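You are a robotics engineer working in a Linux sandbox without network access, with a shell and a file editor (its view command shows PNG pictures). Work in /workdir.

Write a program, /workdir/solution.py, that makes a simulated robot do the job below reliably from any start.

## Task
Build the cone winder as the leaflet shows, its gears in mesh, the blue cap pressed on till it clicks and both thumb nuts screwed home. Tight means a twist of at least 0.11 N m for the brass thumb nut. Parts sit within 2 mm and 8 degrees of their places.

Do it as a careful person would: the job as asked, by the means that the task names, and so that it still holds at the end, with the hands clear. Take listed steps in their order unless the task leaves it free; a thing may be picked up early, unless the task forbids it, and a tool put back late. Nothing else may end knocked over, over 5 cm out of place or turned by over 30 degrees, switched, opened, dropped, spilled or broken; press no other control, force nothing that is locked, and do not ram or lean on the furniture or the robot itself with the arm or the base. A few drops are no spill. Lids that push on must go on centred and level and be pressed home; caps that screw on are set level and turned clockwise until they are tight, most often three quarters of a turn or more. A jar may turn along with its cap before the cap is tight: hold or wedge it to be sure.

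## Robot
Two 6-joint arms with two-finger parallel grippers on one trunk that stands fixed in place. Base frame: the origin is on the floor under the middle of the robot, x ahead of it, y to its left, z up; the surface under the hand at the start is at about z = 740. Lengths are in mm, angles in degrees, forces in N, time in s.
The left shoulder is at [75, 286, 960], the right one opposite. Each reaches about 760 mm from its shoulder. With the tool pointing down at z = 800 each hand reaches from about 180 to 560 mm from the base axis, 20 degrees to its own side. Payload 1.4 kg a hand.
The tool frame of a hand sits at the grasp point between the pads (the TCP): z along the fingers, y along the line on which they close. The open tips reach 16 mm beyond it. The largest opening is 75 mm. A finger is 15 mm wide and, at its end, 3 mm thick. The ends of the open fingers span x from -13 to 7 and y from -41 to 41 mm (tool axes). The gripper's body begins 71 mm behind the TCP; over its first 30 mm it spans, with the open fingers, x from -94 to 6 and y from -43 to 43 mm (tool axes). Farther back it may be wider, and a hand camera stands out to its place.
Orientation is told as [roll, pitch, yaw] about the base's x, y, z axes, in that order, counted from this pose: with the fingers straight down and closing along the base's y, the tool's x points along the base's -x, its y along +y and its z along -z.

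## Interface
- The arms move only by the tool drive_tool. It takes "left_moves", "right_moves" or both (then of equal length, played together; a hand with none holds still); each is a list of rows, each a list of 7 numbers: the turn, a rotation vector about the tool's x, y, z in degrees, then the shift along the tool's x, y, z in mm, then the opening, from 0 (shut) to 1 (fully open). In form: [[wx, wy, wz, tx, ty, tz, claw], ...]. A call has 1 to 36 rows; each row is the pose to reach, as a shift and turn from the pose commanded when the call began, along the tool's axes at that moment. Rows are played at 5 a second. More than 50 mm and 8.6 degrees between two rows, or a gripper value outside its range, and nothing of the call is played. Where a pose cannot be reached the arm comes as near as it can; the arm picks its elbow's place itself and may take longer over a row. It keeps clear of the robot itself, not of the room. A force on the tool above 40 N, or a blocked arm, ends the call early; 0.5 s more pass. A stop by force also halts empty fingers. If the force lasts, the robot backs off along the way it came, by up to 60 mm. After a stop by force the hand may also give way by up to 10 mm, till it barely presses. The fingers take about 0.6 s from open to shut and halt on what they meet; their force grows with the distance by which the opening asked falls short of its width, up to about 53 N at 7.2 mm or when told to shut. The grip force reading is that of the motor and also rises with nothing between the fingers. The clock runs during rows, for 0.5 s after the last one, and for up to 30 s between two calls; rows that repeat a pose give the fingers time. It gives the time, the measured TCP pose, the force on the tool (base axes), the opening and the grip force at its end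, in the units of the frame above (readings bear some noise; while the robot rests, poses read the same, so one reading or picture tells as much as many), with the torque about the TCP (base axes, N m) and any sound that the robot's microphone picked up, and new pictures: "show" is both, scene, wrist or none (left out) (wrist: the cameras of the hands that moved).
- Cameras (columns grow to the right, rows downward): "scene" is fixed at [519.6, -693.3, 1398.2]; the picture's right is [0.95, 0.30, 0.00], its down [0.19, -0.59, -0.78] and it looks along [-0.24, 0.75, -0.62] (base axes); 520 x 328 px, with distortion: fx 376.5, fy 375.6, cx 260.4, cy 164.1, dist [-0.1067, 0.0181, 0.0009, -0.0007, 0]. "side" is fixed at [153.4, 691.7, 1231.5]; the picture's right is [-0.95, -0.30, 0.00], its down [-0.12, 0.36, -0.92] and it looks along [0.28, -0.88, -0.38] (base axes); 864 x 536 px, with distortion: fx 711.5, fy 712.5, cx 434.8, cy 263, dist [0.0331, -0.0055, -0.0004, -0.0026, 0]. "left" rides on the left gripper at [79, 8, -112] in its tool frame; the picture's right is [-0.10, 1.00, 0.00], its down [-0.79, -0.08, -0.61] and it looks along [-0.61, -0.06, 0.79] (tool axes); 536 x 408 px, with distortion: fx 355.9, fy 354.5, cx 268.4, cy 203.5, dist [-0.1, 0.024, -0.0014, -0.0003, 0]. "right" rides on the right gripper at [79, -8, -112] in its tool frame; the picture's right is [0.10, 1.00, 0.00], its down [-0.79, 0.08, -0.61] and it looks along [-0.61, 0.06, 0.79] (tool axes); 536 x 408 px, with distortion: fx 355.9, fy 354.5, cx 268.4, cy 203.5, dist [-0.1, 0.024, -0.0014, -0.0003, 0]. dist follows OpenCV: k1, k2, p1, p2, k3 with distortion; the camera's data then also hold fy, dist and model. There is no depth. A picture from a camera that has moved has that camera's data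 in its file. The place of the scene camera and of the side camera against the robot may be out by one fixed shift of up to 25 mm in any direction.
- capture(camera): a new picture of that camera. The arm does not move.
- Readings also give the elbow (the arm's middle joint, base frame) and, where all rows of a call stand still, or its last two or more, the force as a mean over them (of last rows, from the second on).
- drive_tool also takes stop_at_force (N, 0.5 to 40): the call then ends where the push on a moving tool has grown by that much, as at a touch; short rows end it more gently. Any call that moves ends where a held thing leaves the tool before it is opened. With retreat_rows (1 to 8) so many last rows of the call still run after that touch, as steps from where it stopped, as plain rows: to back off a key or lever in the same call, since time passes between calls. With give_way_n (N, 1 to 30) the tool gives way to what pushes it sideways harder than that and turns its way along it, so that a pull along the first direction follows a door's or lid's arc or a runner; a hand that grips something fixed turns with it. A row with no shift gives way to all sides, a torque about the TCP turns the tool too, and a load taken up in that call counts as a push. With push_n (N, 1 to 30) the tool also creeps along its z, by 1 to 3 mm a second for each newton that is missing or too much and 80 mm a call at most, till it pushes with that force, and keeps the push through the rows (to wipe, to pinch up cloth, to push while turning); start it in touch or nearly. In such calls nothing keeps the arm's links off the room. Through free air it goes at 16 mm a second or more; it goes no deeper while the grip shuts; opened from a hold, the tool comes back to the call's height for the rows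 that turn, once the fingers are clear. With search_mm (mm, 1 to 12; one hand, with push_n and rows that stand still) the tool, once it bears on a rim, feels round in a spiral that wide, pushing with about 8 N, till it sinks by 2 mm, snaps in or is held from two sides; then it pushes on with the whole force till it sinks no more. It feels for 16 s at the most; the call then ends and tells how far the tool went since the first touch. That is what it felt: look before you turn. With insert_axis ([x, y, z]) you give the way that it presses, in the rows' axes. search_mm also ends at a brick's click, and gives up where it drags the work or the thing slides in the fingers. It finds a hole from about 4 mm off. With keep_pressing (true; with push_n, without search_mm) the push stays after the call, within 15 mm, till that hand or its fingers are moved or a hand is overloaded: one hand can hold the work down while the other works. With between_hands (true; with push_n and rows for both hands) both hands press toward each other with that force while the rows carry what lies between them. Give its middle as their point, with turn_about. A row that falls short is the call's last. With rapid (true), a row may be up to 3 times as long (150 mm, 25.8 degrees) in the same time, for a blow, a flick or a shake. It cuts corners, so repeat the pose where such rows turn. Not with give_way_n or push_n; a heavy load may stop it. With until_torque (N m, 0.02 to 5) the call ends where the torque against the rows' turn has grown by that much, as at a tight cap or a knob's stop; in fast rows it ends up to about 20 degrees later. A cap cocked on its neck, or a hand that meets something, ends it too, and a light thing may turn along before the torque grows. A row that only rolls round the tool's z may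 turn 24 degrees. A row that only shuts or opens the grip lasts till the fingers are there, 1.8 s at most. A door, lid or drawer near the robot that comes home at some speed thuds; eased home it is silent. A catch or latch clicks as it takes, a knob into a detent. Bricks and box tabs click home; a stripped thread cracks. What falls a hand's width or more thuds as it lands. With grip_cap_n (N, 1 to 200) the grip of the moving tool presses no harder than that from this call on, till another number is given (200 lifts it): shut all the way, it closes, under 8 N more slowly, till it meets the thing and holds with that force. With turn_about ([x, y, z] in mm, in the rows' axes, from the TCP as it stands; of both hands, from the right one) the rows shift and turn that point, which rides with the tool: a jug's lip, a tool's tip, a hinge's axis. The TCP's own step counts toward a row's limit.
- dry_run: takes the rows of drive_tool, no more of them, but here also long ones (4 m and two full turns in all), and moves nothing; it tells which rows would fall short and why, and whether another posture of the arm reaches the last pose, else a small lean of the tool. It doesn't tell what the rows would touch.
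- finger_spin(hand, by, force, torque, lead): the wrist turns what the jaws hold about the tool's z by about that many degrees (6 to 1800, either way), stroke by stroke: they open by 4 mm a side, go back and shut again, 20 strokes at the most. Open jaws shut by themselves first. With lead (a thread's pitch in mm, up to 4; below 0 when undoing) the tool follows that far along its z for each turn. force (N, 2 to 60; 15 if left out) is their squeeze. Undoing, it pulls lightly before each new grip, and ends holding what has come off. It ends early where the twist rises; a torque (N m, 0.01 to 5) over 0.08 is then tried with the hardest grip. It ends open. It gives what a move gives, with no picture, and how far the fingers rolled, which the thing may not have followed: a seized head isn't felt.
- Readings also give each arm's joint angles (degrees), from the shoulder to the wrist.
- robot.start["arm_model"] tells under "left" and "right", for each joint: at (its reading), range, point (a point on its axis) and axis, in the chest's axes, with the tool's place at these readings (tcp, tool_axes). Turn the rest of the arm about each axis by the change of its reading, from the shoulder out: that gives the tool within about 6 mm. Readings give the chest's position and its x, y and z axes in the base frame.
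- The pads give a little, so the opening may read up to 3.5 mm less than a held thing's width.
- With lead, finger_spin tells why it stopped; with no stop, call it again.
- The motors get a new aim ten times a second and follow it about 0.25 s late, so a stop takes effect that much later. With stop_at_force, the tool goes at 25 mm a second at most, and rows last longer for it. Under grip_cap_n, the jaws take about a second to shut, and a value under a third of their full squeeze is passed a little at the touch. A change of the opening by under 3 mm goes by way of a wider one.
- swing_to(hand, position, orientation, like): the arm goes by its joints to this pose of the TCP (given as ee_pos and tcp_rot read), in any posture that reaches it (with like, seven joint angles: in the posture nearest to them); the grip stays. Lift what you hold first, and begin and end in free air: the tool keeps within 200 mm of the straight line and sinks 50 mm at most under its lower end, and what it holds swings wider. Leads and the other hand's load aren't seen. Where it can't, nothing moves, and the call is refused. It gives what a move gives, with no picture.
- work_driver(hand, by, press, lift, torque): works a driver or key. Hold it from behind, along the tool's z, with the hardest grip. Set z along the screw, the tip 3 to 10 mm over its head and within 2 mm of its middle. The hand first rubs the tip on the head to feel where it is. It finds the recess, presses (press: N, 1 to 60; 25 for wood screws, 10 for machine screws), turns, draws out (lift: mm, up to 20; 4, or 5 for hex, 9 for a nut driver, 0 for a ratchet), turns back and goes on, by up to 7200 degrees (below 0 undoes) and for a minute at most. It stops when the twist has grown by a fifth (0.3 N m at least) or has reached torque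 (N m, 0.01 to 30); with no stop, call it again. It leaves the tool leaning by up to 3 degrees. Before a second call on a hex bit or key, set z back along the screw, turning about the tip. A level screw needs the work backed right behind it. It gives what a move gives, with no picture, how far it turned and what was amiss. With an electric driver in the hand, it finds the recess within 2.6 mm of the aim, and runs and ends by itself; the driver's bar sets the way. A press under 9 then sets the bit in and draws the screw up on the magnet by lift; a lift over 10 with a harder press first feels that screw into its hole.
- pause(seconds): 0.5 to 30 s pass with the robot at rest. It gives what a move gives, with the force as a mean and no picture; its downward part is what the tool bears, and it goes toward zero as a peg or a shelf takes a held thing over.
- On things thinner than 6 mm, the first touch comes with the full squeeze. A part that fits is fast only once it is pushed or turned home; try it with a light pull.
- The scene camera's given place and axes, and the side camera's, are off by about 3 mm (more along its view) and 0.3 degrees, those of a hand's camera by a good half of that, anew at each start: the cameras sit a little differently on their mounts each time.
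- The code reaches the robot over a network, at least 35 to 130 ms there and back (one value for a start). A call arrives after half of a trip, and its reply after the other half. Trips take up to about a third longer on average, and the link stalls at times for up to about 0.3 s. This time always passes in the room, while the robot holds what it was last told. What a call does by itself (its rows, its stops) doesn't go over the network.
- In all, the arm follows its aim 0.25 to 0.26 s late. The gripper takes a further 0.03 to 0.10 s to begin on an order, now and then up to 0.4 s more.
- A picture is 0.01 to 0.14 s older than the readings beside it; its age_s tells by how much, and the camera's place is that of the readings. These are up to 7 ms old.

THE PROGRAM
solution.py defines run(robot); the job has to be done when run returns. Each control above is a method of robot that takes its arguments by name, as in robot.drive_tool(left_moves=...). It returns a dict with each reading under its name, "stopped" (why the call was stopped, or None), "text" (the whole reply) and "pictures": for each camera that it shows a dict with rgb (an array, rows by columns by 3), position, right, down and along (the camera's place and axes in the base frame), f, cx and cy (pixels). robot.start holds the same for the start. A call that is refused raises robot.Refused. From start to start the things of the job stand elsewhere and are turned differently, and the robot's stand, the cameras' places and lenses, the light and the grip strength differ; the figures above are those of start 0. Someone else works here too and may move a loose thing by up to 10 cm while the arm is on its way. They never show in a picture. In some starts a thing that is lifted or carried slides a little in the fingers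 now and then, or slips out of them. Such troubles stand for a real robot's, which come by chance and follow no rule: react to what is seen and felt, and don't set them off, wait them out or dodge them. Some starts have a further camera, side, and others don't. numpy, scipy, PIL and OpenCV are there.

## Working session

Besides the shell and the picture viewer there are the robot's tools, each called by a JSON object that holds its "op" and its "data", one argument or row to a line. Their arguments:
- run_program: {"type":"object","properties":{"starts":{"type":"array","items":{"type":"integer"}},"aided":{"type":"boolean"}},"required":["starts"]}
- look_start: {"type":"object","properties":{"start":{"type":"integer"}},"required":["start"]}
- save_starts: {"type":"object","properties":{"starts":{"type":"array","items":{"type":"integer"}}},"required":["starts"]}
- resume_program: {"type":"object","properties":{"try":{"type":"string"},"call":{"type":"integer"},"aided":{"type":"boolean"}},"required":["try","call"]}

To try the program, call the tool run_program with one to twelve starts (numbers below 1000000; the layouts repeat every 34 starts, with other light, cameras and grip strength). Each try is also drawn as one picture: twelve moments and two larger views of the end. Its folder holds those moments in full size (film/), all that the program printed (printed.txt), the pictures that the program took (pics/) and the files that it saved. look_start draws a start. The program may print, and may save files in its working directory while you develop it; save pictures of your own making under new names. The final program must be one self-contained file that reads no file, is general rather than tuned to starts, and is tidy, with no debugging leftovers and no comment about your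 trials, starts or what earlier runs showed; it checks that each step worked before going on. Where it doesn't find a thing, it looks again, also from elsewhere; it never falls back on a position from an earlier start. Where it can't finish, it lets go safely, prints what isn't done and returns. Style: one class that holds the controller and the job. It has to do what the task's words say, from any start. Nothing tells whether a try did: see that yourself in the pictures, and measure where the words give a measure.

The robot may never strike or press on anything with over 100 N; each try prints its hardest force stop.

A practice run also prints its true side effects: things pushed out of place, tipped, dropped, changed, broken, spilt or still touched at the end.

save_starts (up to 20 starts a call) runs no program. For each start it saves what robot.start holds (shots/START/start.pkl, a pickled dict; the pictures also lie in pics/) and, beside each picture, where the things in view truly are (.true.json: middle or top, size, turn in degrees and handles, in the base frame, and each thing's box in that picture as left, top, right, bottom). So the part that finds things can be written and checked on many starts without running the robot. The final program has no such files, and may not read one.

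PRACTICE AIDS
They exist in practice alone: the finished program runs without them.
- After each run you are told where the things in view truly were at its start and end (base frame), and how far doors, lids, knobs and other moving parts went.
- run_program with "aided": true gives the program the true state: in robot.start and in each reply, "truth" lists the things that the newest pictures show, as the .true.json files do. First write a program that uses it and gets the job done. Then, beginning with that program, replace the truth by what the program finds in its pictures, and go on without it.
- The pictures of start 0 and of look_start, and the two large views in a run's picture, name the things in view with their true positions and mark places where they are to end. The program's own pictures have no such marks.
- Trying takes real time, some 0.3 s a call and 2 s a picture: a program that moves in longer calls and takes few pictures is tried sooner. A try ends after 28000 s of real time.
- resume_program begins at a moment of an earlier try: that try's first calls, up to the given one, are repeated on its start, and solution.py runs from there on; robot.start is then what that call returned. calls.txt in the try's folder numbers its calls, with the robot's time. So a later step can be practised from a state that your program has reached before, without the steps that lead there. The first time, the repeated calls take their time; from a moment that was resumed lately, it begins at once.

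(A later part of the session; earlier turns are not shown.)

View /workdir/view/t.png

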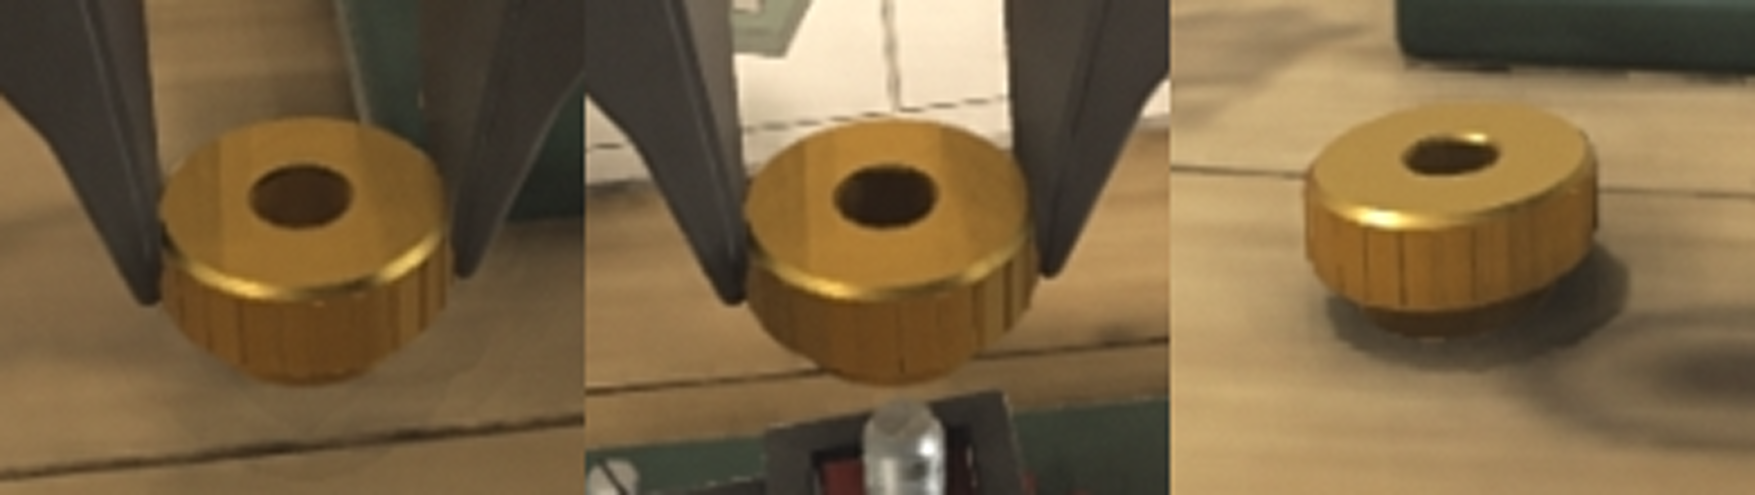

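```bash
cd /workdir/dev; ls -la . src; wc -l src/*.py; cat build.py; cat hook.py; cat last.sh; cat sheet.py
```

```text
.:
total 392
drwxr-xr-x 3 agent agent  4096 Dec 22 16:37 .
drwxr-xr-x 8 agent agent  4096 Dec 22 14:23 ..
-rw-r--r-- 1 agent agent 65071 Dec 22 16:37 _sol.py
-rw-r--r-- 1 agent agent  5512 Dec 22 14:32 ba.pkl
-rw-r--r-- 1 agent agent  6961 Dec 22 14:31 ba.py
-rw-r--r-- 1 agent agent  5585 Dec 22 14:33 ba2.pkl
-rw-r--r-- 1 agent agent  2023 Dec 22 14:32 ba2.py
-rw-r--r-- 1 agent agent  1639 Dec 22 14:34 base.py
-rw-r--r-- 1 agent agent  1596 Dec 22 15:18 bases.pkl
-rw-r--r-- 1 agent agent   322 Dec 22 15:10 build.py
-rw-r--r-- 1 agent agent  2112 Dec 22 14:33 cal.py
-rw-r--r-- 1 agent agent   559 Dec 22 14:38 cal0.pkl
-rw-r--r-- 1 agent agent  1259 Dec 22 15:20 cal2.py
-rw-r--r-- 1 agent agent  2622 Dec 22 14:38 calq.py
-rw-r--r-- 1 agent agent  1461 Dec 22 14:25 common.py
-rw-r--r-- 1 agent agent  3125 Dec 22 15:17 d0.txt
-rw-r--r-- 1 agent agent  3116 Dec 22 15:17 d1.txt
-rw-r--r-- 1 agent agent 65097 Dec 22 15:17 det0.pkl
-rw-r--r-- 1 agent agent 81723 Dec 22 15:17 det1.pkl
-rw-r--r-- 1 agent agent  1425 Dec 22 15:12 detect.py
-rw-r--r-- 1 agent agent  4437 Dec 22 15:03 dims.py
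-rw-r--r-- 1 agent agent  3641 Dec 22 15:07 fing.py
-rw-r--r-- 1 agent agent  3910 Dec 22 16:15 hook.py
-rw-r--r-- 1 agent agent  1211 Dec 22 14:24 kin.py
-rw-r--r-- 1 agent agent   954 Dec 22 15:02 lag.py
-rw-r--r-- 1 agent agent   685 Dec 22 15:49 lag2.py
-rw-r--r-- 1 agent agent   984 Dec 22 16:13 lag3.py
-rwxr-xr-x 1 agent agent   141 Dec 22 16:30 last.sh
-rw-r--r-- 1 agent agent  1202 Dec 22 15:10 lib.py
-rw-r--r-- 1 agent agent  1637 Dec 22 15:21 planall.py
-rw-r--r-- 1 agent agent   619 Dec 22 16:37 sheet.py
drwxr-xr-x 2 agent agent  4096 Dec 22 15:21 src
-rw-r--r-- 1 agent agent  1333 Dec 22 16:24 stiff.py
-rw-r--r-- 1 agent agent  1176 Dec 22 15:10 tones.py
-rw-r--r-- 1 agent agent 14015 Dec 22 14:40 vis.py
-rw-r--r-- 1 agent agent  2146 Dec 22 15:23 x1.py
-rw-r--r-- 1 agent agent  1361 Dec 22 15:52 x2.py
-rw-r--r-- 1 agent agent  1643 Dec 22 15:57 x3.py
-rw-r--r-- 1 agent agent  1813 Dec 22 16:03 x4.py
-rw-r--r-- 1 agent agent   277 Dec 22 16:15 x5.py
-rw-r--r-- 1 agent agent   903 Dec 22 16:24 x6.py
-rw-r--r-- 1 agent agent   895 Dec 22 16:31 x7.py

src:
total 80
drwxr-xr-x 2 agent agent  4096 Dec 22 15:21 .
drwxr-xr-x 3 agent agent  4096 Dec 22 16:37 ..
-rw-r--r-- 1 agent agent 10540 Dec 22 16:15 a_geometry.py
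-rw-r--r-- 1 agent agent 11162 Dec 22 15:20 b_pictures.py
-rw-r--r-- 1 agent agent  7629 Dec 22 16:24 c_models.py
-rw-r--r-- 1 agent agent  6517 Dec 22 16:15 d_arms.py
-rw-r--r-- 1 agent agent 29223 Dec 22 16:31 e_job.py
  249 src/a_geometry.py
  207 src/b_pictures.py
  154 src/c_models.py
  130 src/d_arms.py
  535 src/e_job.py
 1275 total
import glob,sys
def source(dev=None):
    s=''.join(open(f).read() for f in sorted(glob.glob('/workdir/dev/src/*.py')))
    if dev: s+='\n\n'+open('/workdir/dev/hook.py').read()+'\n\n'+open('/workdir/dev/'+dev).read()
    return s
if __name__=='__main__':
    open('/workdir/solution.py','w').write(source(*sys.argv[1:]))
import pickle, time, os, traceback, base64, zlib
np.set_printoptions(precision=1, suppress=True, linewidth=200)


RESUME = None


class Proxy:
    def __init__(s, robot, owner):
        s.r, s.o, s.start, s.Refused, s.n, s.log = robot, owner, robot.start, robot.Refused, 0, []

    def __getattr__(s, name):
        def call(**kw):
            s.o.flush()
            r = getattr(s.r, name)(**kw)
            s.n += 1
            s.log.append((name, kw, r))
            if 'truth' in r: s.o.truth = r['truth']
            if 'time' in r:
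                s.o.t = r['time']
                extra = [l for l in r['text'].split('\n') if not l.startswith(('time', 'left_', 'right_', 'chest', 'left joints', 'right joints', 'truth'))]
                if extra or r.get('stopped'): s.o.note('  ROBOT', extra)
            return r
        return call


class Dev(WinderBuilder):
    def __init__(s, robot):
        s.pending, s.count, s.t, s.truth, s.t0 = None, 0, 0, [], time.time()
        s.file = open('log.txt', 'w')
        if RESUME:
            s.robot = Proxy(robot, s); s.restore('/workdir/runs/%s/ck_%s.pkl' % RESUME); s.reply = robot.start
        else:
            super().__init__(Proxy(robot, s))

    def note(s, *things):
        text = ' '.join('%.2f' % t if isinstance(t, (float, np.floating)) else str(t) for t in things)
        s.file.write('[%d %.0f/%.0f] %s\n' % (s.robot.n, s.t, time.time() - s.t0, text)); s.file.flush()

    def look(s, arm, *a, **k):
        v = super().look(arm, *a, **k)
        s.count += 1; s.pending = v; f = getattr(v, 'base_fit', None)
        s.note('  look', s.count, arm.side[0], v.tool[:3, 3], 'h%.1f t%.1f' % (heading_of(v.tool), tilt_of(v.tool)),
               *(('base', v.on_base, f.support, int(f.count), offset(s.base, f.pose), 'sd', np.sqrt(np.diag(f.spread))[:3]) if f else ()))
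        return v

    def flush(s):
        v, s.pending = s.pending, None
        if v is None: return
        im = cv2.resize(v.smooth, None, fx=2, fy=2, interpolation=cv2.INTER_CUBIC)
        im = np.clip(255 * (np.maximum(im, 0) / 255.) ** .7, 0, 255).astype(np.uint8)
        things = [(m, p, (0, 255, 255)) for m, p in s.standing()]
        if v.arm.held: things.append((v.arm.held.part.kind.model, v.tool @ v.arm.held.pose, (255, 0, 255)))
        for m, p, col in things:
            others = [h for mm, pp, _ in things if pp is not p for h in placed(mm.hulls, pp)]
            for u in sight(v, m, p, others).pixels: cv2.circle(im, tuple(np.int32(np.round(u * 2 + .5))), 1, col, -1)
        im = np.ascontiguousarray(im[::-1, ::-1, ::-1]); cv2.putText(im, str(s.count), (5, 30), 0, 1, (0, 0, 255), 2)
        cv2.imwrite('v%03d.jpg' % s.count, im)

    def true_of(s, kind):
        key = {'small gear': 'small', 'brass gear': 'brass g', 'large gear': 'large', 'crank': 'crank', 'cone plate': 'cone p', 'blue cap': 'blue', 'cone': 'winding', 'thumb nut': 'brass t', 'yarn guide': 'yarn'}[kind.name]
        return [(t['centre'], t['yaw'], t['tilt'], t['foot_top_z']) for t in s.truth if t['name'].startswith(key)]

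    def checkpoint(s, name):
        state = {k: v for k, v in s.__dict__.items() if k not in ('robot', 'file', 'pending', 'reply', 't0', 'truth')}
        kinds = [p.kind for p in s.parts]; state['calls'] = s.robot.n
        for p in s.parts: p.kind = None
        pickle.dump(state, open('ck_%s.pkl' % name, 'wb'))
        for p, k in zip(s.parts, kinds): p.kind = k
        s.note('CHECKPOINT', name)

    def restore(s, path):
        s.__dict__.update(pickle.load(open(path, 'rb')))
        for p, k in zip(s.parts, KINDS): p.kind = k
        s.robot.n = s.calls if 'calls' in s.__dict__ else 0



def run(robot):
    w = Dev(robot)
    try:
        experiment(w)
    except Exception:
        print(traceback.format_exc()[-1500:]); w.note(traceback.format_exc())
    w.flush()
    pickle.dump((robot.start, w.robot.log), open('log.pkl', 'wb'))
cd /workdir/runs; n=$(ls -d 0* | tail -1 | cut -c1-3); for d in ${n}_*; do echo == $d; grep -v "  look" $d/log.txt | cut -c1-${1:-210}; done
import cv2,numpy as np,sys
d=sys.argv[1]; ks=[int(k) for k in sys.argv[2].split(',')]; y0,y1,x0,x1=[int(v) for v in sys.argv[3].split(',')] if len(sys.argv)>3 else (300,816,330,750)
z=float(sys.argv[4]) if len(sys.argv)>4 else 1
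ims=[]
for k in ks:
    im=cv2.resize(cv2.imread('/workdir/runs/%s/v%03d.jpg'%(d,k))[y0:y1,x0:x1],None,fx=z,fy=z,interpolation=cv2.INTER_AREA); cv2.putText(im,str(k),(3,20),0,.7,(0,0,255),2); ims.append(im)
n=max(1,min(len(ims),1750//ims[0].shape[1]))
while len(ims)%n: ims.append(ims[0]*0)
cv2.imwrite('/workdir/view/t.png',np.vstack([np.hstack(ims[i:i+n]) for i in range(0,len(ims),n)]))
```

```bash
cd /workdir/dev; cat src/a_geometry.py src/b_pictures.py
```

```text
"""Builds the cone winder with two soft arms, guided by the cameras on the hands.

Lengths are in mm and angles in degrees. Poses are 4 x 4 matrices in the robot's base frame.
"""
from types import SimpleNamespace as Record

import cv2
import numpy as np
from scipy.spatial import ConvexHull


# ---------------------------------------------------------------- rigid motions

def turn(vector):
    """Rotation matrix of a rotation vector."""
    return cv2.Rodrigues(np.radians(np.asarray(vector, float)))[0]


def turn_of(matrix):
    """Rotation vectors of rotation matrices."""
    axis = (matrix[..., [2, 0, 1], [1, 2, 0]] - matrix[..., [1, 2, 0], [2, 0, 1]]) / 2
    sine = np.linalg.norm(axis, axis=-1, keepdims=True)
    cosine = (np.trace(matrix, axis1=-2, axis2=-1)[..., None] - 1) / 2
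    return axis / np.maximum(sine, 1e-12) * np.degrees(np.arctan2(sine, cosine))


def frame(place=(0, 0, 0), axes=None):
    pose = np.eye(4)
    pose[:3, 3] = place
    if axes is not None:
        left, _, right = np.linalg.svd(axes)
        pose[:3, :3] = left @ right
    return pose


def upright(place=(0, 0, 0), yaw=0.0):
    return frame(place, turn([0, 0, yaw]))


def inverse(pose):
    return np.linalg.inv(pose)


def carry(pose, points):
    return np.asarray(points, float) @ pose[:3, :3].T + pose[:3, 3]


def nudge(pose, step):
    """The pose shifted by step[:3] and turned about its own origin by step[3:], along the outer axes."""
    return frame(pose[:3, 3] + step[:3], turn(step[3:]) @ pose[:3, :3])


def offset(pose, other):
    """The step that nudges pose to other."""
    rotation = other[..., :3, :3] @ np.swapaxes(pose[..., :3, :3], -1, -2)
    return np.concatenate([other[..., :3, 3] - pose[..., :3, 3], turn_of(rotation)], -1)


def raised(pose, height):
    return frame((0, 0, height)) @ pose


def turned(pose, point, yaw):
    """The pose turned about the vertical through a point."""
    return upright(point, yaw) @ frame(-np.asarray(point, float)) @ pose


def yaw_of(pose):
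    return np.degrees(np.arctan2(pose[1, 0] - pose[0, 1], pose[0, 0] + pose[1, 1]))


def lean_of(pose):
    return np.degrees(np.arccos(np.clip(pose[2, 2], -1, 1)))


def wrap(angle, period=360.0):
    return (angle + period / 2) % period - period / 2


def spread_of(*sigmas):
    return np.diag(np.square(np.array(sigmas, float)))


# ---------------------------------------------------------------- shapes

def circle(count):
    angles = np.arange(count) * 2 * np.pi / count
    return np.c_[np.cos(angles), np.sin(angles)]


def hull(points):
    """Half spaces, as rows (normal, offset), whose meet is the convex hull of the points."""
    return np.unique(ConvexHull(points).equations.round(4), axis=0)


def prism(foot, top, low, high):
    return np.r_[np.c_[foot, np.full(len(foot), low)], np.c_[top, np.full(len(top), high)]]


def drum(radius, low, high, top=None, at=(0, 0), rims=(True, True), sign=0, trust=1.0):
    """An upright cylinder or cone. sign tells if it is redder (1) or less red (-1) than what lies around it."""
    top = radius if top is None else top
    return Record(kind="drum", radius=radius, top=top, low=low, high=high, at=np.array(at, float), rims=rims, sign=sign,
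                  trust=trust, corners=prism(at + radius * circle(14), at + top * circle(14), low, high))


def block(half_x, half_y, low, high, at=(0, 0), rounded=False, sign=0, trust=1.0):
    """An upright box. A rounded one shows no edges but its silhouette."""
    outline = np.array(at, float) + np.array([[1, -1], [1, 1], [-1, 1], [-1, -1]]) * [half_x, half_y]
    return Record(kind="block", half=np.array([half_x, half_y]), at=np.array(at, float), outline=outline, low=low,
                  high=high, rounded=rounded, sign=sign, trust=trust, corners=prism(outline, outline, low, high))


def teeth(count, flank, high):
    """A gear rim with a tooth along x. flank lists the radius and half width of a tooth from its root to its tip."""
    side = np.array([(radius, -half) for radius, half in flank] + flank[::-1])
    outline = np.vstack([side @ turn([0, 0, 360 * k / count])[:2, :2].T for k in range(count)])
    root = flank[0][0] * circle(14)
    return Record(kind="teeth", count=count, outline=outline, radius=flank[-1][0], top=flank[-1][0], at=np.zeros(2), low=0.0,
                  high=high, rounded=False, sign=0, trust=1.0, corners=prism(root, root, 0, high))


def mark(solid):
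    """Only the top outline of a solid: a hole's mouth or a flat patch."""
    solid.corners = None
    return solid


def line(points, outward):
    """A free edge through the points."""
    points = np.array(points, float)
    return Record(kind="line", points=points, outward=np.tile(outward, (len(points) - 1, 1)), sign=0, trust=1.0,
                  corners=None)


def shape(*solids):
    return Record(solids=solids, hulls=[hull(solid.corners) for solid in solids if solid.corners is not None])


def strokes(starts, ends, outward, spacing, sign):
    """Sample straight edges. Each row holds a point, its tangent, the outward direction and the sign."""
    lengths = np.linalg.norm(ends - starts, axis=1)
    counts = np.maximum(np.round(lengths / spacing), 1).astype(int)
    index = np.repeat(np.arange(len(starts)), counts)
    share = (np.arange(len(index)) - np.repeat(np.cumsum(counts) - counts, counts) + 0.5) / counts[index]
    along = (ends - starts)[index]
    return np.c_[starts[index] + along * share[:, None], along / counts[index, None], outward[index],
                 np.broadcast_to(sign, len(starts))[index]]


def drum_edges(solid, eye, spacing):
    toward = eye[:2] - solid.at
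    distance = max(np.linalg.norm(toward), 1e-6)
    bulk = solid.corners is not None
    taper = (solid.top - solid.radius) / max(solid.high - solid.low, 1e-6)
    limit = (solid.radius + taper * (eye[2] - solid.low)) / distance
    rows = []
    for radius, height, shown, open_to_eye in ((solid.radius, solid.low, solid.rims[0] and bulk, eye[2] < solid.low),
                                               (solid.top, solid.high, solid.rims[1], eye[2] > solid.high)):
        if shown:
            out = circle(max(10, int(2 * np.pi * radius / spacing)))
            facing = (out @ toward / distance > limit) & bulk
            flat = np.zeros(len(out))
            along = out[:, ::-1] * [-1, 1] * 2 * np.pi * radius / len(out)
            rim = np.c_[solid.at + radius * out, flat + height, along, flat, out, flat,
                        np.where(facing & open_to_eye, 0, solid.sign)]
            rows.append(rim[facing | open_to_eye])
    if bulk and abs(limit) < 1:
        angles = np.arctan2(toward[1], toward[0]) + np.array([-1, 1]) * np.arccos(limit)
        out = np.c_[np.cos(angles), np.sin(angles)]
        ends = prism(solid.at + solid.radius * out, solid.at + solid.top * out, solid.low, solid.high)
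        rows.append(strokes(ends[:2], ends[2:], np.c_[out, [0, 0]], spacing, solid.sign))
    return rows


def outline_edges(solid, eye, spacing):
    here, after = solid.outline, np.roll(solid.outline, -1, axis=0)
    out = np.c_[after[:, 1] - here[:, 1], here[:, 0] - after[:, 0], np.zeros(len(here))]
    out /= np.linalg.norm(out, axis=1)[:, None]
    facing = (((eye[:2] - here) * out[:, :2]).sum(1) > 0) & (solid.corners is not None)
    low, high = np.split(prism(here, here, solid.low, solid.high), 2)
    rows = []
    for level, open_to_eye in ((high, eye[2] > solid.high), (low, eye[2] < solid.low and solid.corners is not None)):
        shown = facing ^ open_to_eye if solid.rounded else facing | open_to_eye
        if open_to_eye or solid.kind == "block":
            sign = np.where(facing & open_to_eye, 0, solid.sign)
            rows.append(strokes(level[shown], np.roll(level, -1, axis=0)[shown], out[shown], spacing, sign[shown]))
    if solid.kind == "teeth":
        facing &= np.minimum(np.hypot(*here.T), np.hypot(*after.T)) > solid.radius - 0.01
    if not solid.rounded:
        before = np.roll(facing, 1)
        seen = facing | before
        back = np.where(facing[:, None], np.roll(out, 1, axis=0), out)
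        rows.append(strokes(low[seen], high[seen], back[seen], spacing, np.where(facing & before, 0, solid.sign)[seen]))
    return rows


def hidden(points, eye, hulls, skin=0.0):
    """Which of the points have one of the hulls, grown by skin, between them and the eye."""
    covered = np.zeros(len(points), bool)
    for planes in hulls:
        near = points @ planes[:, :3].T + planes[:, 3] - skin
        far = planes[:, :3] @ eye + planes[:, 3] - skin
        close = ~((near > 0) & (far > 0)).any(1)
        if close.any():
            near = near[close]
            crossing = near / np.where(np.abs(near - far) < 1e-9, 1e-9, near - far)
            covered[close] |= np.where(near > 0, crossing, 0).max(1) < np.where(far > 0, crossing, 1).min(1)
    return covered


def edges(model, eye, spacing):
    """The edge samples of a shape that an eye (in the shape's own frame) sees, each with its solid's trust."""
    rows = [np.zeros((0, 11))]
    for solid in model.solids:
        if solid.kind == "line":
            found = [strokes(solid.points[:-1], solid.points[1:], solid.outward, spacing, solid.sign)]
        else:
            found = (drum_edges if solid.kind == "drum" else outline_edges)(solid, eye, spacing)
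        rows += [np.c_[some, np.full(len(some), solid.trust)] for some in found]
    rows = np.vstack(rows)
    return rows[~hidden(rows[:, :3], eye, model.hulls, -0.3)]


def placed(hulls, pose):
    """Hulls of a shape, taken to where the shape stands."""
    back = inverse(pose)
    return [planes @ back for planes in hulls]


def distance_over(model, points):
    """How far points (in an upright shape's frame) stay from the shape and from all that lies under it."""
    least = np.full(points.shape[:-1], np.inf)
    for solid in model.solids:
        if solid.corners is None:
            continue
        flat = points[..., :2] - solid.at
        if solid.kind == "block":
            beyond = np.abs(flat) - solid.half
            aside = np.linalg.norm(np.maximum(beyond, 0), axis=-1) + np.minimum(beyond.max(-1), 0)
        else:
            radius = np.interp(points[..., 2], (solid.low, solid.high), (solid.radius, solid.top))
            aside = np.hypot(flat[..., 0], flat[..., 1]) - radius
        above = points[..., 2] - solid.high
        outside = np.hypot(np.maximum(aside, 0), np.maximum(above, 0))
        least = np.minimum(least, outside + np.minimum(np.maximum(aside, above), 0))
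    return least


# ---------------------------------------------------------------- pictures

def make_view(picture, eye, blockers=()):
    """A picture with its camera's pose, and the hulls that stand in front of the scene."""
    lens = [float(v) for v in (picture["f"], picture["fy"], picture["cx"], picture["cy"], *picture["dist"][:4])]
    smooth = cv2.GaussianBlur(picture["rgb"].astype(np.float32), (0, 0), 0.7)
    return Record(smooth=smooth, lens=lens, eye=eye, blockers=list(blockers), tones=None, ridges=None)


def project(view, points):
    """Pixels of points; those that lie behind the camera or far outside the picture come out negative."""
    local = (points - view.eye[:3, 3].astype(points.dtype)) @ view.eye[:3, :3].astype(points.dtype)
    depth = np.maximum(local[..., 2], 1e-3)
    x, y = np.clip(local[..., 0] / depth, -2, 2), np.clip(local[..., 1] / depth, -2, 2)
    fx, fy, cx, cy, k1, k2, p1, p2 = view.lens
    square = x * x + y * y
    gain = 1 + square * (k1 + k2 * square)
    u = fx * (x * gain + 2 * p1 * x * y + p2 * (square + 2 * x * x)) + cx
    v = fy * (y * gain + 2 * p2 * x * y + p1 * (square + 2 * y * y)) + cy
    return np.where((square < 2)[..., None], np.stack([u, v], -1), -1000)


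def in_picture(view, pixels, margin=3):
    height, width = view.smooth.shape[:2]
    u, v = pixels[..., 0], pixels[..., 1]
    return (u > margin) & (u < width - 1 - margin) & (v > margin) & (v < height - 1 - margin)


def visible(view, points, blockers=()):
    shown = in_picture(view, project(view, points))
    shown[shown] = ~hidden(points[shown], view.eye[:3, 3], [*view.blockers, *blockers])
    return shown


def sample(image, pixels, method=cv2.INTER_LINEAR):
    """The image's values at rows of pixels; zero outside the picture."""
    pixels = np.ascontiguousarray(pixels, np.float32)
    return np.concatenate([cv2.remap(image, pixels[k:k + 30000], None, method) for k in range(0, len(pixels), 30000)])


def sight(view, model, pose, blockers=(), apart=4.0):
    """The visible edge samples of a shape at a pose, with their pixels and outward normals in the picture."""
    eye = view.eye[:3, 3]
    rows = edges(model, carry(inverse(pose), eye), apart * np.linalg.norm(eye - pose[:3, 3]) / view.lens[0])
    points = carry(pose, rows[:, :3])
    pixels = project(view, points)
    along = (project(view, points + 0.05 * rows[:, 3:6] @ pose[:3, :3].T) - pixels) / 0.05
    out = project(view, points + 0.1 * rows[:, 6:9] @ pose[:3, :3].T) - pixels
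    length = np.linalg.norm(along, axis=1)
    normals = along[:, ::-1] * [1, -1] / np.maximum(length, 1e-9)[:, None]
    normals *= np.where((normals * out).sum(1) < 0, -1, 1)[:, None]
    keep = in_picture(view, pixels) & ~hidden(points, eye, view.blockers, 0.8) & ~hidden(points, eye, blockers, -0.3)
    return Record(local=rows[keep, :3], sign=rows[keep, 9], pixels=pixels[keep], normals=normals[keep],
                  weight=(np.minimum(length / apart, 1) * rows[:, 10])[keep], share=keep.sum() / max(len(keep), 1))


def find_edges(view, seen, reach):
    """For each edge sample, the offset along its normal and the merit of the best edge within reach."""
    steps = np.arange(-reach - 1.5, reach + 1.6, 0.5)
    across = seen.pixels[:, None] + seen.normals[:, None] * steps[:, None]
    along = (seen.normals[:, ::-1] * [1, -1])[:, None]
    corner = np.array(view.smooth.shape[1::-1]) - 3
    profile = sum(sample(view.smooth, np.clip(across + k * along, 1, corner), cv2.INTER_CUBIC) for k in (-1, 0, 1)) / 3
    change = profile[:, 4:] - profile[:, :-4]
    level = (profile[:, 4:] + profile[:, :-4]).mean(2) / 2
    strength = np.linalg.norm(change, axis=2) * (change[..., 0] * seen.sign[:, None] <= 0)
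    before, middle, after = strength[:, :-2], strength[:, 1:-1], strength[:, 2:]
    shift = steps[3:-3] + 0.25 * (before - after) / np.minimum(before - 2 * middle + after, -1e-6)
    contrast = middle / (level[:, 1:-1] + 30)
    merit = contrast ** 2 / (contrast ** 2 + 0.12 ** 2) * ((middle >= before) & (middle > after))
    best = np.argmax(np.sqrt(contrast) * merit * np.exp(-np.square(steps[3:-3] / reach)), axis=1)
    rows = np.arange(len(best))
    return np.clip(shift[rows, best], -reach, reach), merit[rows, best]


def fit(view, model, prior, spread, reaches=(6, 4, 2.5, 2), blockers=(), start=None):
    """Fit a shape's pose to the edges of a picture, given a prior pose with its 6 x 6 covariance.

    support is the share of the visible outline that lies on edges, count the number of such samples.
    """
    prior_weight = np.linalg.inv(spread)
    pose = prior if start is None else start
    result = Record(pose=pose, spread=spread, support=0.0, count=0.0, share=0.0, surprise=0.0)
    for reach in reaches:
        seen = sight(view, model, pose, blockers)
        if len(seen.local) < 6:
            break
        shift, merit = find_edges(view, seen, reach)
        target = seen.pixels + seen.normals * shift[:, None]
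        arms = seen.local @ pose[:3, :3].T
        moved = project(view, (pose[:3, 3] + arms)[:, None] + 0.05 * np.eye(3)) - seen.pixels[:, None]
        slope = (moved * seen.normals[:, None]).sum(2) / 0.05
        slope = np.c_[slope, np.radians(np.cross(arms, slope))]
        for scale in (reach / 2, reach / 3, reach / 4, reach / 4):
            miss = ((target - project(view, carry(pose, seen.local))) * seen.normals).sum(1)
            trust = merit * seen.weight / (1 + (miss / scale) ** 2) ** 2 / max(0.7, scale) ** 2
            weight = slope.T @ (slope * trust[:, None]) + prior_weight
            pose = nudge(pose, np.linalg.solve(weight, slope.T @ (trust * miss) + prior_weight @ offset(pose, prior)))
        count = (merit * seen.weight * np.exp(-np.square(miss))).sum()
        step = offset(prior, pose)
        result = Record(pose=pose, spread=np.linalg.inv(weight), support=count / seen.weight.sum(), count=count,
                        share=seen.share, surprise=step @ prior_weight @ step)
    return result


def ridges(view):
    """Per pixel, the direction of an edge as a vector of doubled angle, of a length up to 1 for a clear edge."""
    if view.ridges is None:
        across, down = (cv2.Sobel(view.smooth, cv2.CV_32F, *order) / 4 / (view.smooth.mean(2, keepdims=True) + 30)
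                        for order in ((1, 0), (0, 1)))
        xx, xy, yy = (across * across).sum(2), (across * down).sum(2), (down * down).sum(2)
        field = np.dstack([xx - yy, 2 * xy]) / (xx + yy + 0.15 ** 2)[..., None]
        view.ridges = cv2.GaussianBlur(field.astype(np.float32), (0, 0), 0.7)
    return view.ridges


def match(view, model, pose, shifts, blockers=()):
    """How well a shape's outline lies on edges, for the pose moved by each of the shifts."""
    seen = sight(view, model, pose, blockers, apart=5.0)
    if len(seen.local) < 6:
        return np.zeros(len(shifts))
    some = slice(None, None, len(seen.local) // 120 + 1)
    (x, y), weight = seen.normals[some].T, seen.weight[some]
    points = carry(pose, seen.local[some]).astype(np.float32) + shifts[:, None].astype(np.float32)
    field = sample(ridges(view), project(view, points))
    return (field[..., 0] @ (weight * (x * x - y * y)) + field[..., 1] @ (weight * 2 * x * y)) / weight.sum()


def tones(view):
    """Per pixel, the brightness and two colour ratios as logarithms, counted from those of the table."""
    if view.tones is None:
        mix = np.array([[1 / 3, 1, 0], [1 / 3, -1, 1], [1 / 3, 0, -1]], np.float32)
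        image = np.log(view.smooth + 10) @ mix
        points = table_grid(*middle_and_half(BENCH), 8)
        points = points[visible(view, points)]
        values = sample(image, project(view, points)[:, None])[:, 0] if len(points) > 50 else image.reshape(-1, 3)
        warm = values[:, 1] + values[:, 2] > np.percentile(values[:, 1] + values[:, 2], 30)
        view.tones = image - np.median(values[warm], axis=0)
    return view.tones


def table_grid(middle, half, step):
    x, y = np.meshgrid(*[np.arange(-reach, reach + 1e-6, step) + at for at, reach in zip(middle, half)])
    return np.c_[x.ravel(), y.ravel(), np.full(x.size, TABLE)]


def tone_at(view, kind, places):
    """The colour that a part's top would show at each of the places."""
    radius, height = kind.patch
    points = (places[:, None] + np.c_[radius * circle(7), np.full(7, height)]).astype(np.float32)
    return np.median(sample(tones(view), project(view, points)), axis=1)


def tone_miss(view, kind, places):
    return np.square((tone_at(view, kind, places) - kind.tone[0]) / kind.tone[1]).sum(1)


def candidates(view, kind, middle, half, stances, count):
    """Poses within a rectangle of the table at which colour and outline suggest a part, with their colour misses."""
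    step = kind.grain * np.clip(np.linalg.norm(view.eye[:3, 3] - [*middle, TABLE]) / view.lens[0], 0.5, 1.0)
    places = table_grid(middle, half, step)
    places = places[visible(view, places + [0, 0, kind.patch[1]])]
    if not len(places):
        return []
    misses = tone_miss(view, kind, places)
    likely = np.argsort(misses)[:min(int((misses < 25).sum()), 150000 // len(stances))]
    places, misses = places[likely], misses[likely]
    scores = np.zeros((len(places), len(stances)))
    cells = np.unique(places[:, :2] // 70, axis=0, return_inverse=True)[1].ravel()
    for cell in np.unique(cells):
        inside = cells == cell
        centre = places[inside].mean(0)
        for column, stance in enumerate(stances):
            scores[inside, column] = match(view, kind.model, frame(centre) @ stance, places[inside] - centre)
    best = scores.max(1, initial=-1) - 0.005 * misses
    found = []
    while len(found) < count and best.max(initial=0) > 0:
        index = np.argmax(best)
        found.append((frame(places[index]) @ stances[np.argmax(scores[index])], misses[index]))
        best[np.linalg.norm(places - places[index], axis=1) < 12] = -1
    return found


def search_part(view, kind, middle, half, blockers=(), count=3):
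    """Fits of a part that stands on the table within a rectangle, the best first."""
    stances = [upright(yaw=yaw) for yaw in kind.yaws]
    found = []
    for pose, miss in candidates(view, kind, middle, half, stances, count):
        slack = np.linalg.norm(view.eye[:3, 3] - pose[:3, 3]) / 300
        result = fit(view, kind.model, pose, spread_of(6, 6, 3 * slack, slack, slack, 8), (4, 3, 2, 2), blockers)
        result.score = result.support * min(1, 0.3 + result.share) - 0.008 * miss
        found.append(result)
    return sorted(found, key=lambda result: -result.score)


def search_base(view):
    """The best fit of the base anywhere on the table, for a camera that may be several degrees off."""
    stances = [upright((0, 0, lift), yaw) for yaw in (-6, -3, 0, 3, 6) for lift in (-24, -12, 0, 12, 24)]
    fits = [fit(view, BASE.model, pose, spread_of(20, 20, 20, 4, 4, 4), (12, 8, 6, 4, 3, 2))
            for pose, _ in candidates(view, BASE, *middle_and_half(BENCH), stances, 6)]
    return max(fits, key=lambda result: result.support * result.count, default=None)


def middle_and_half(bounds):
    return np.mean(bounds, axis=1), np.ptp(bounds, axis=1) / 2
```

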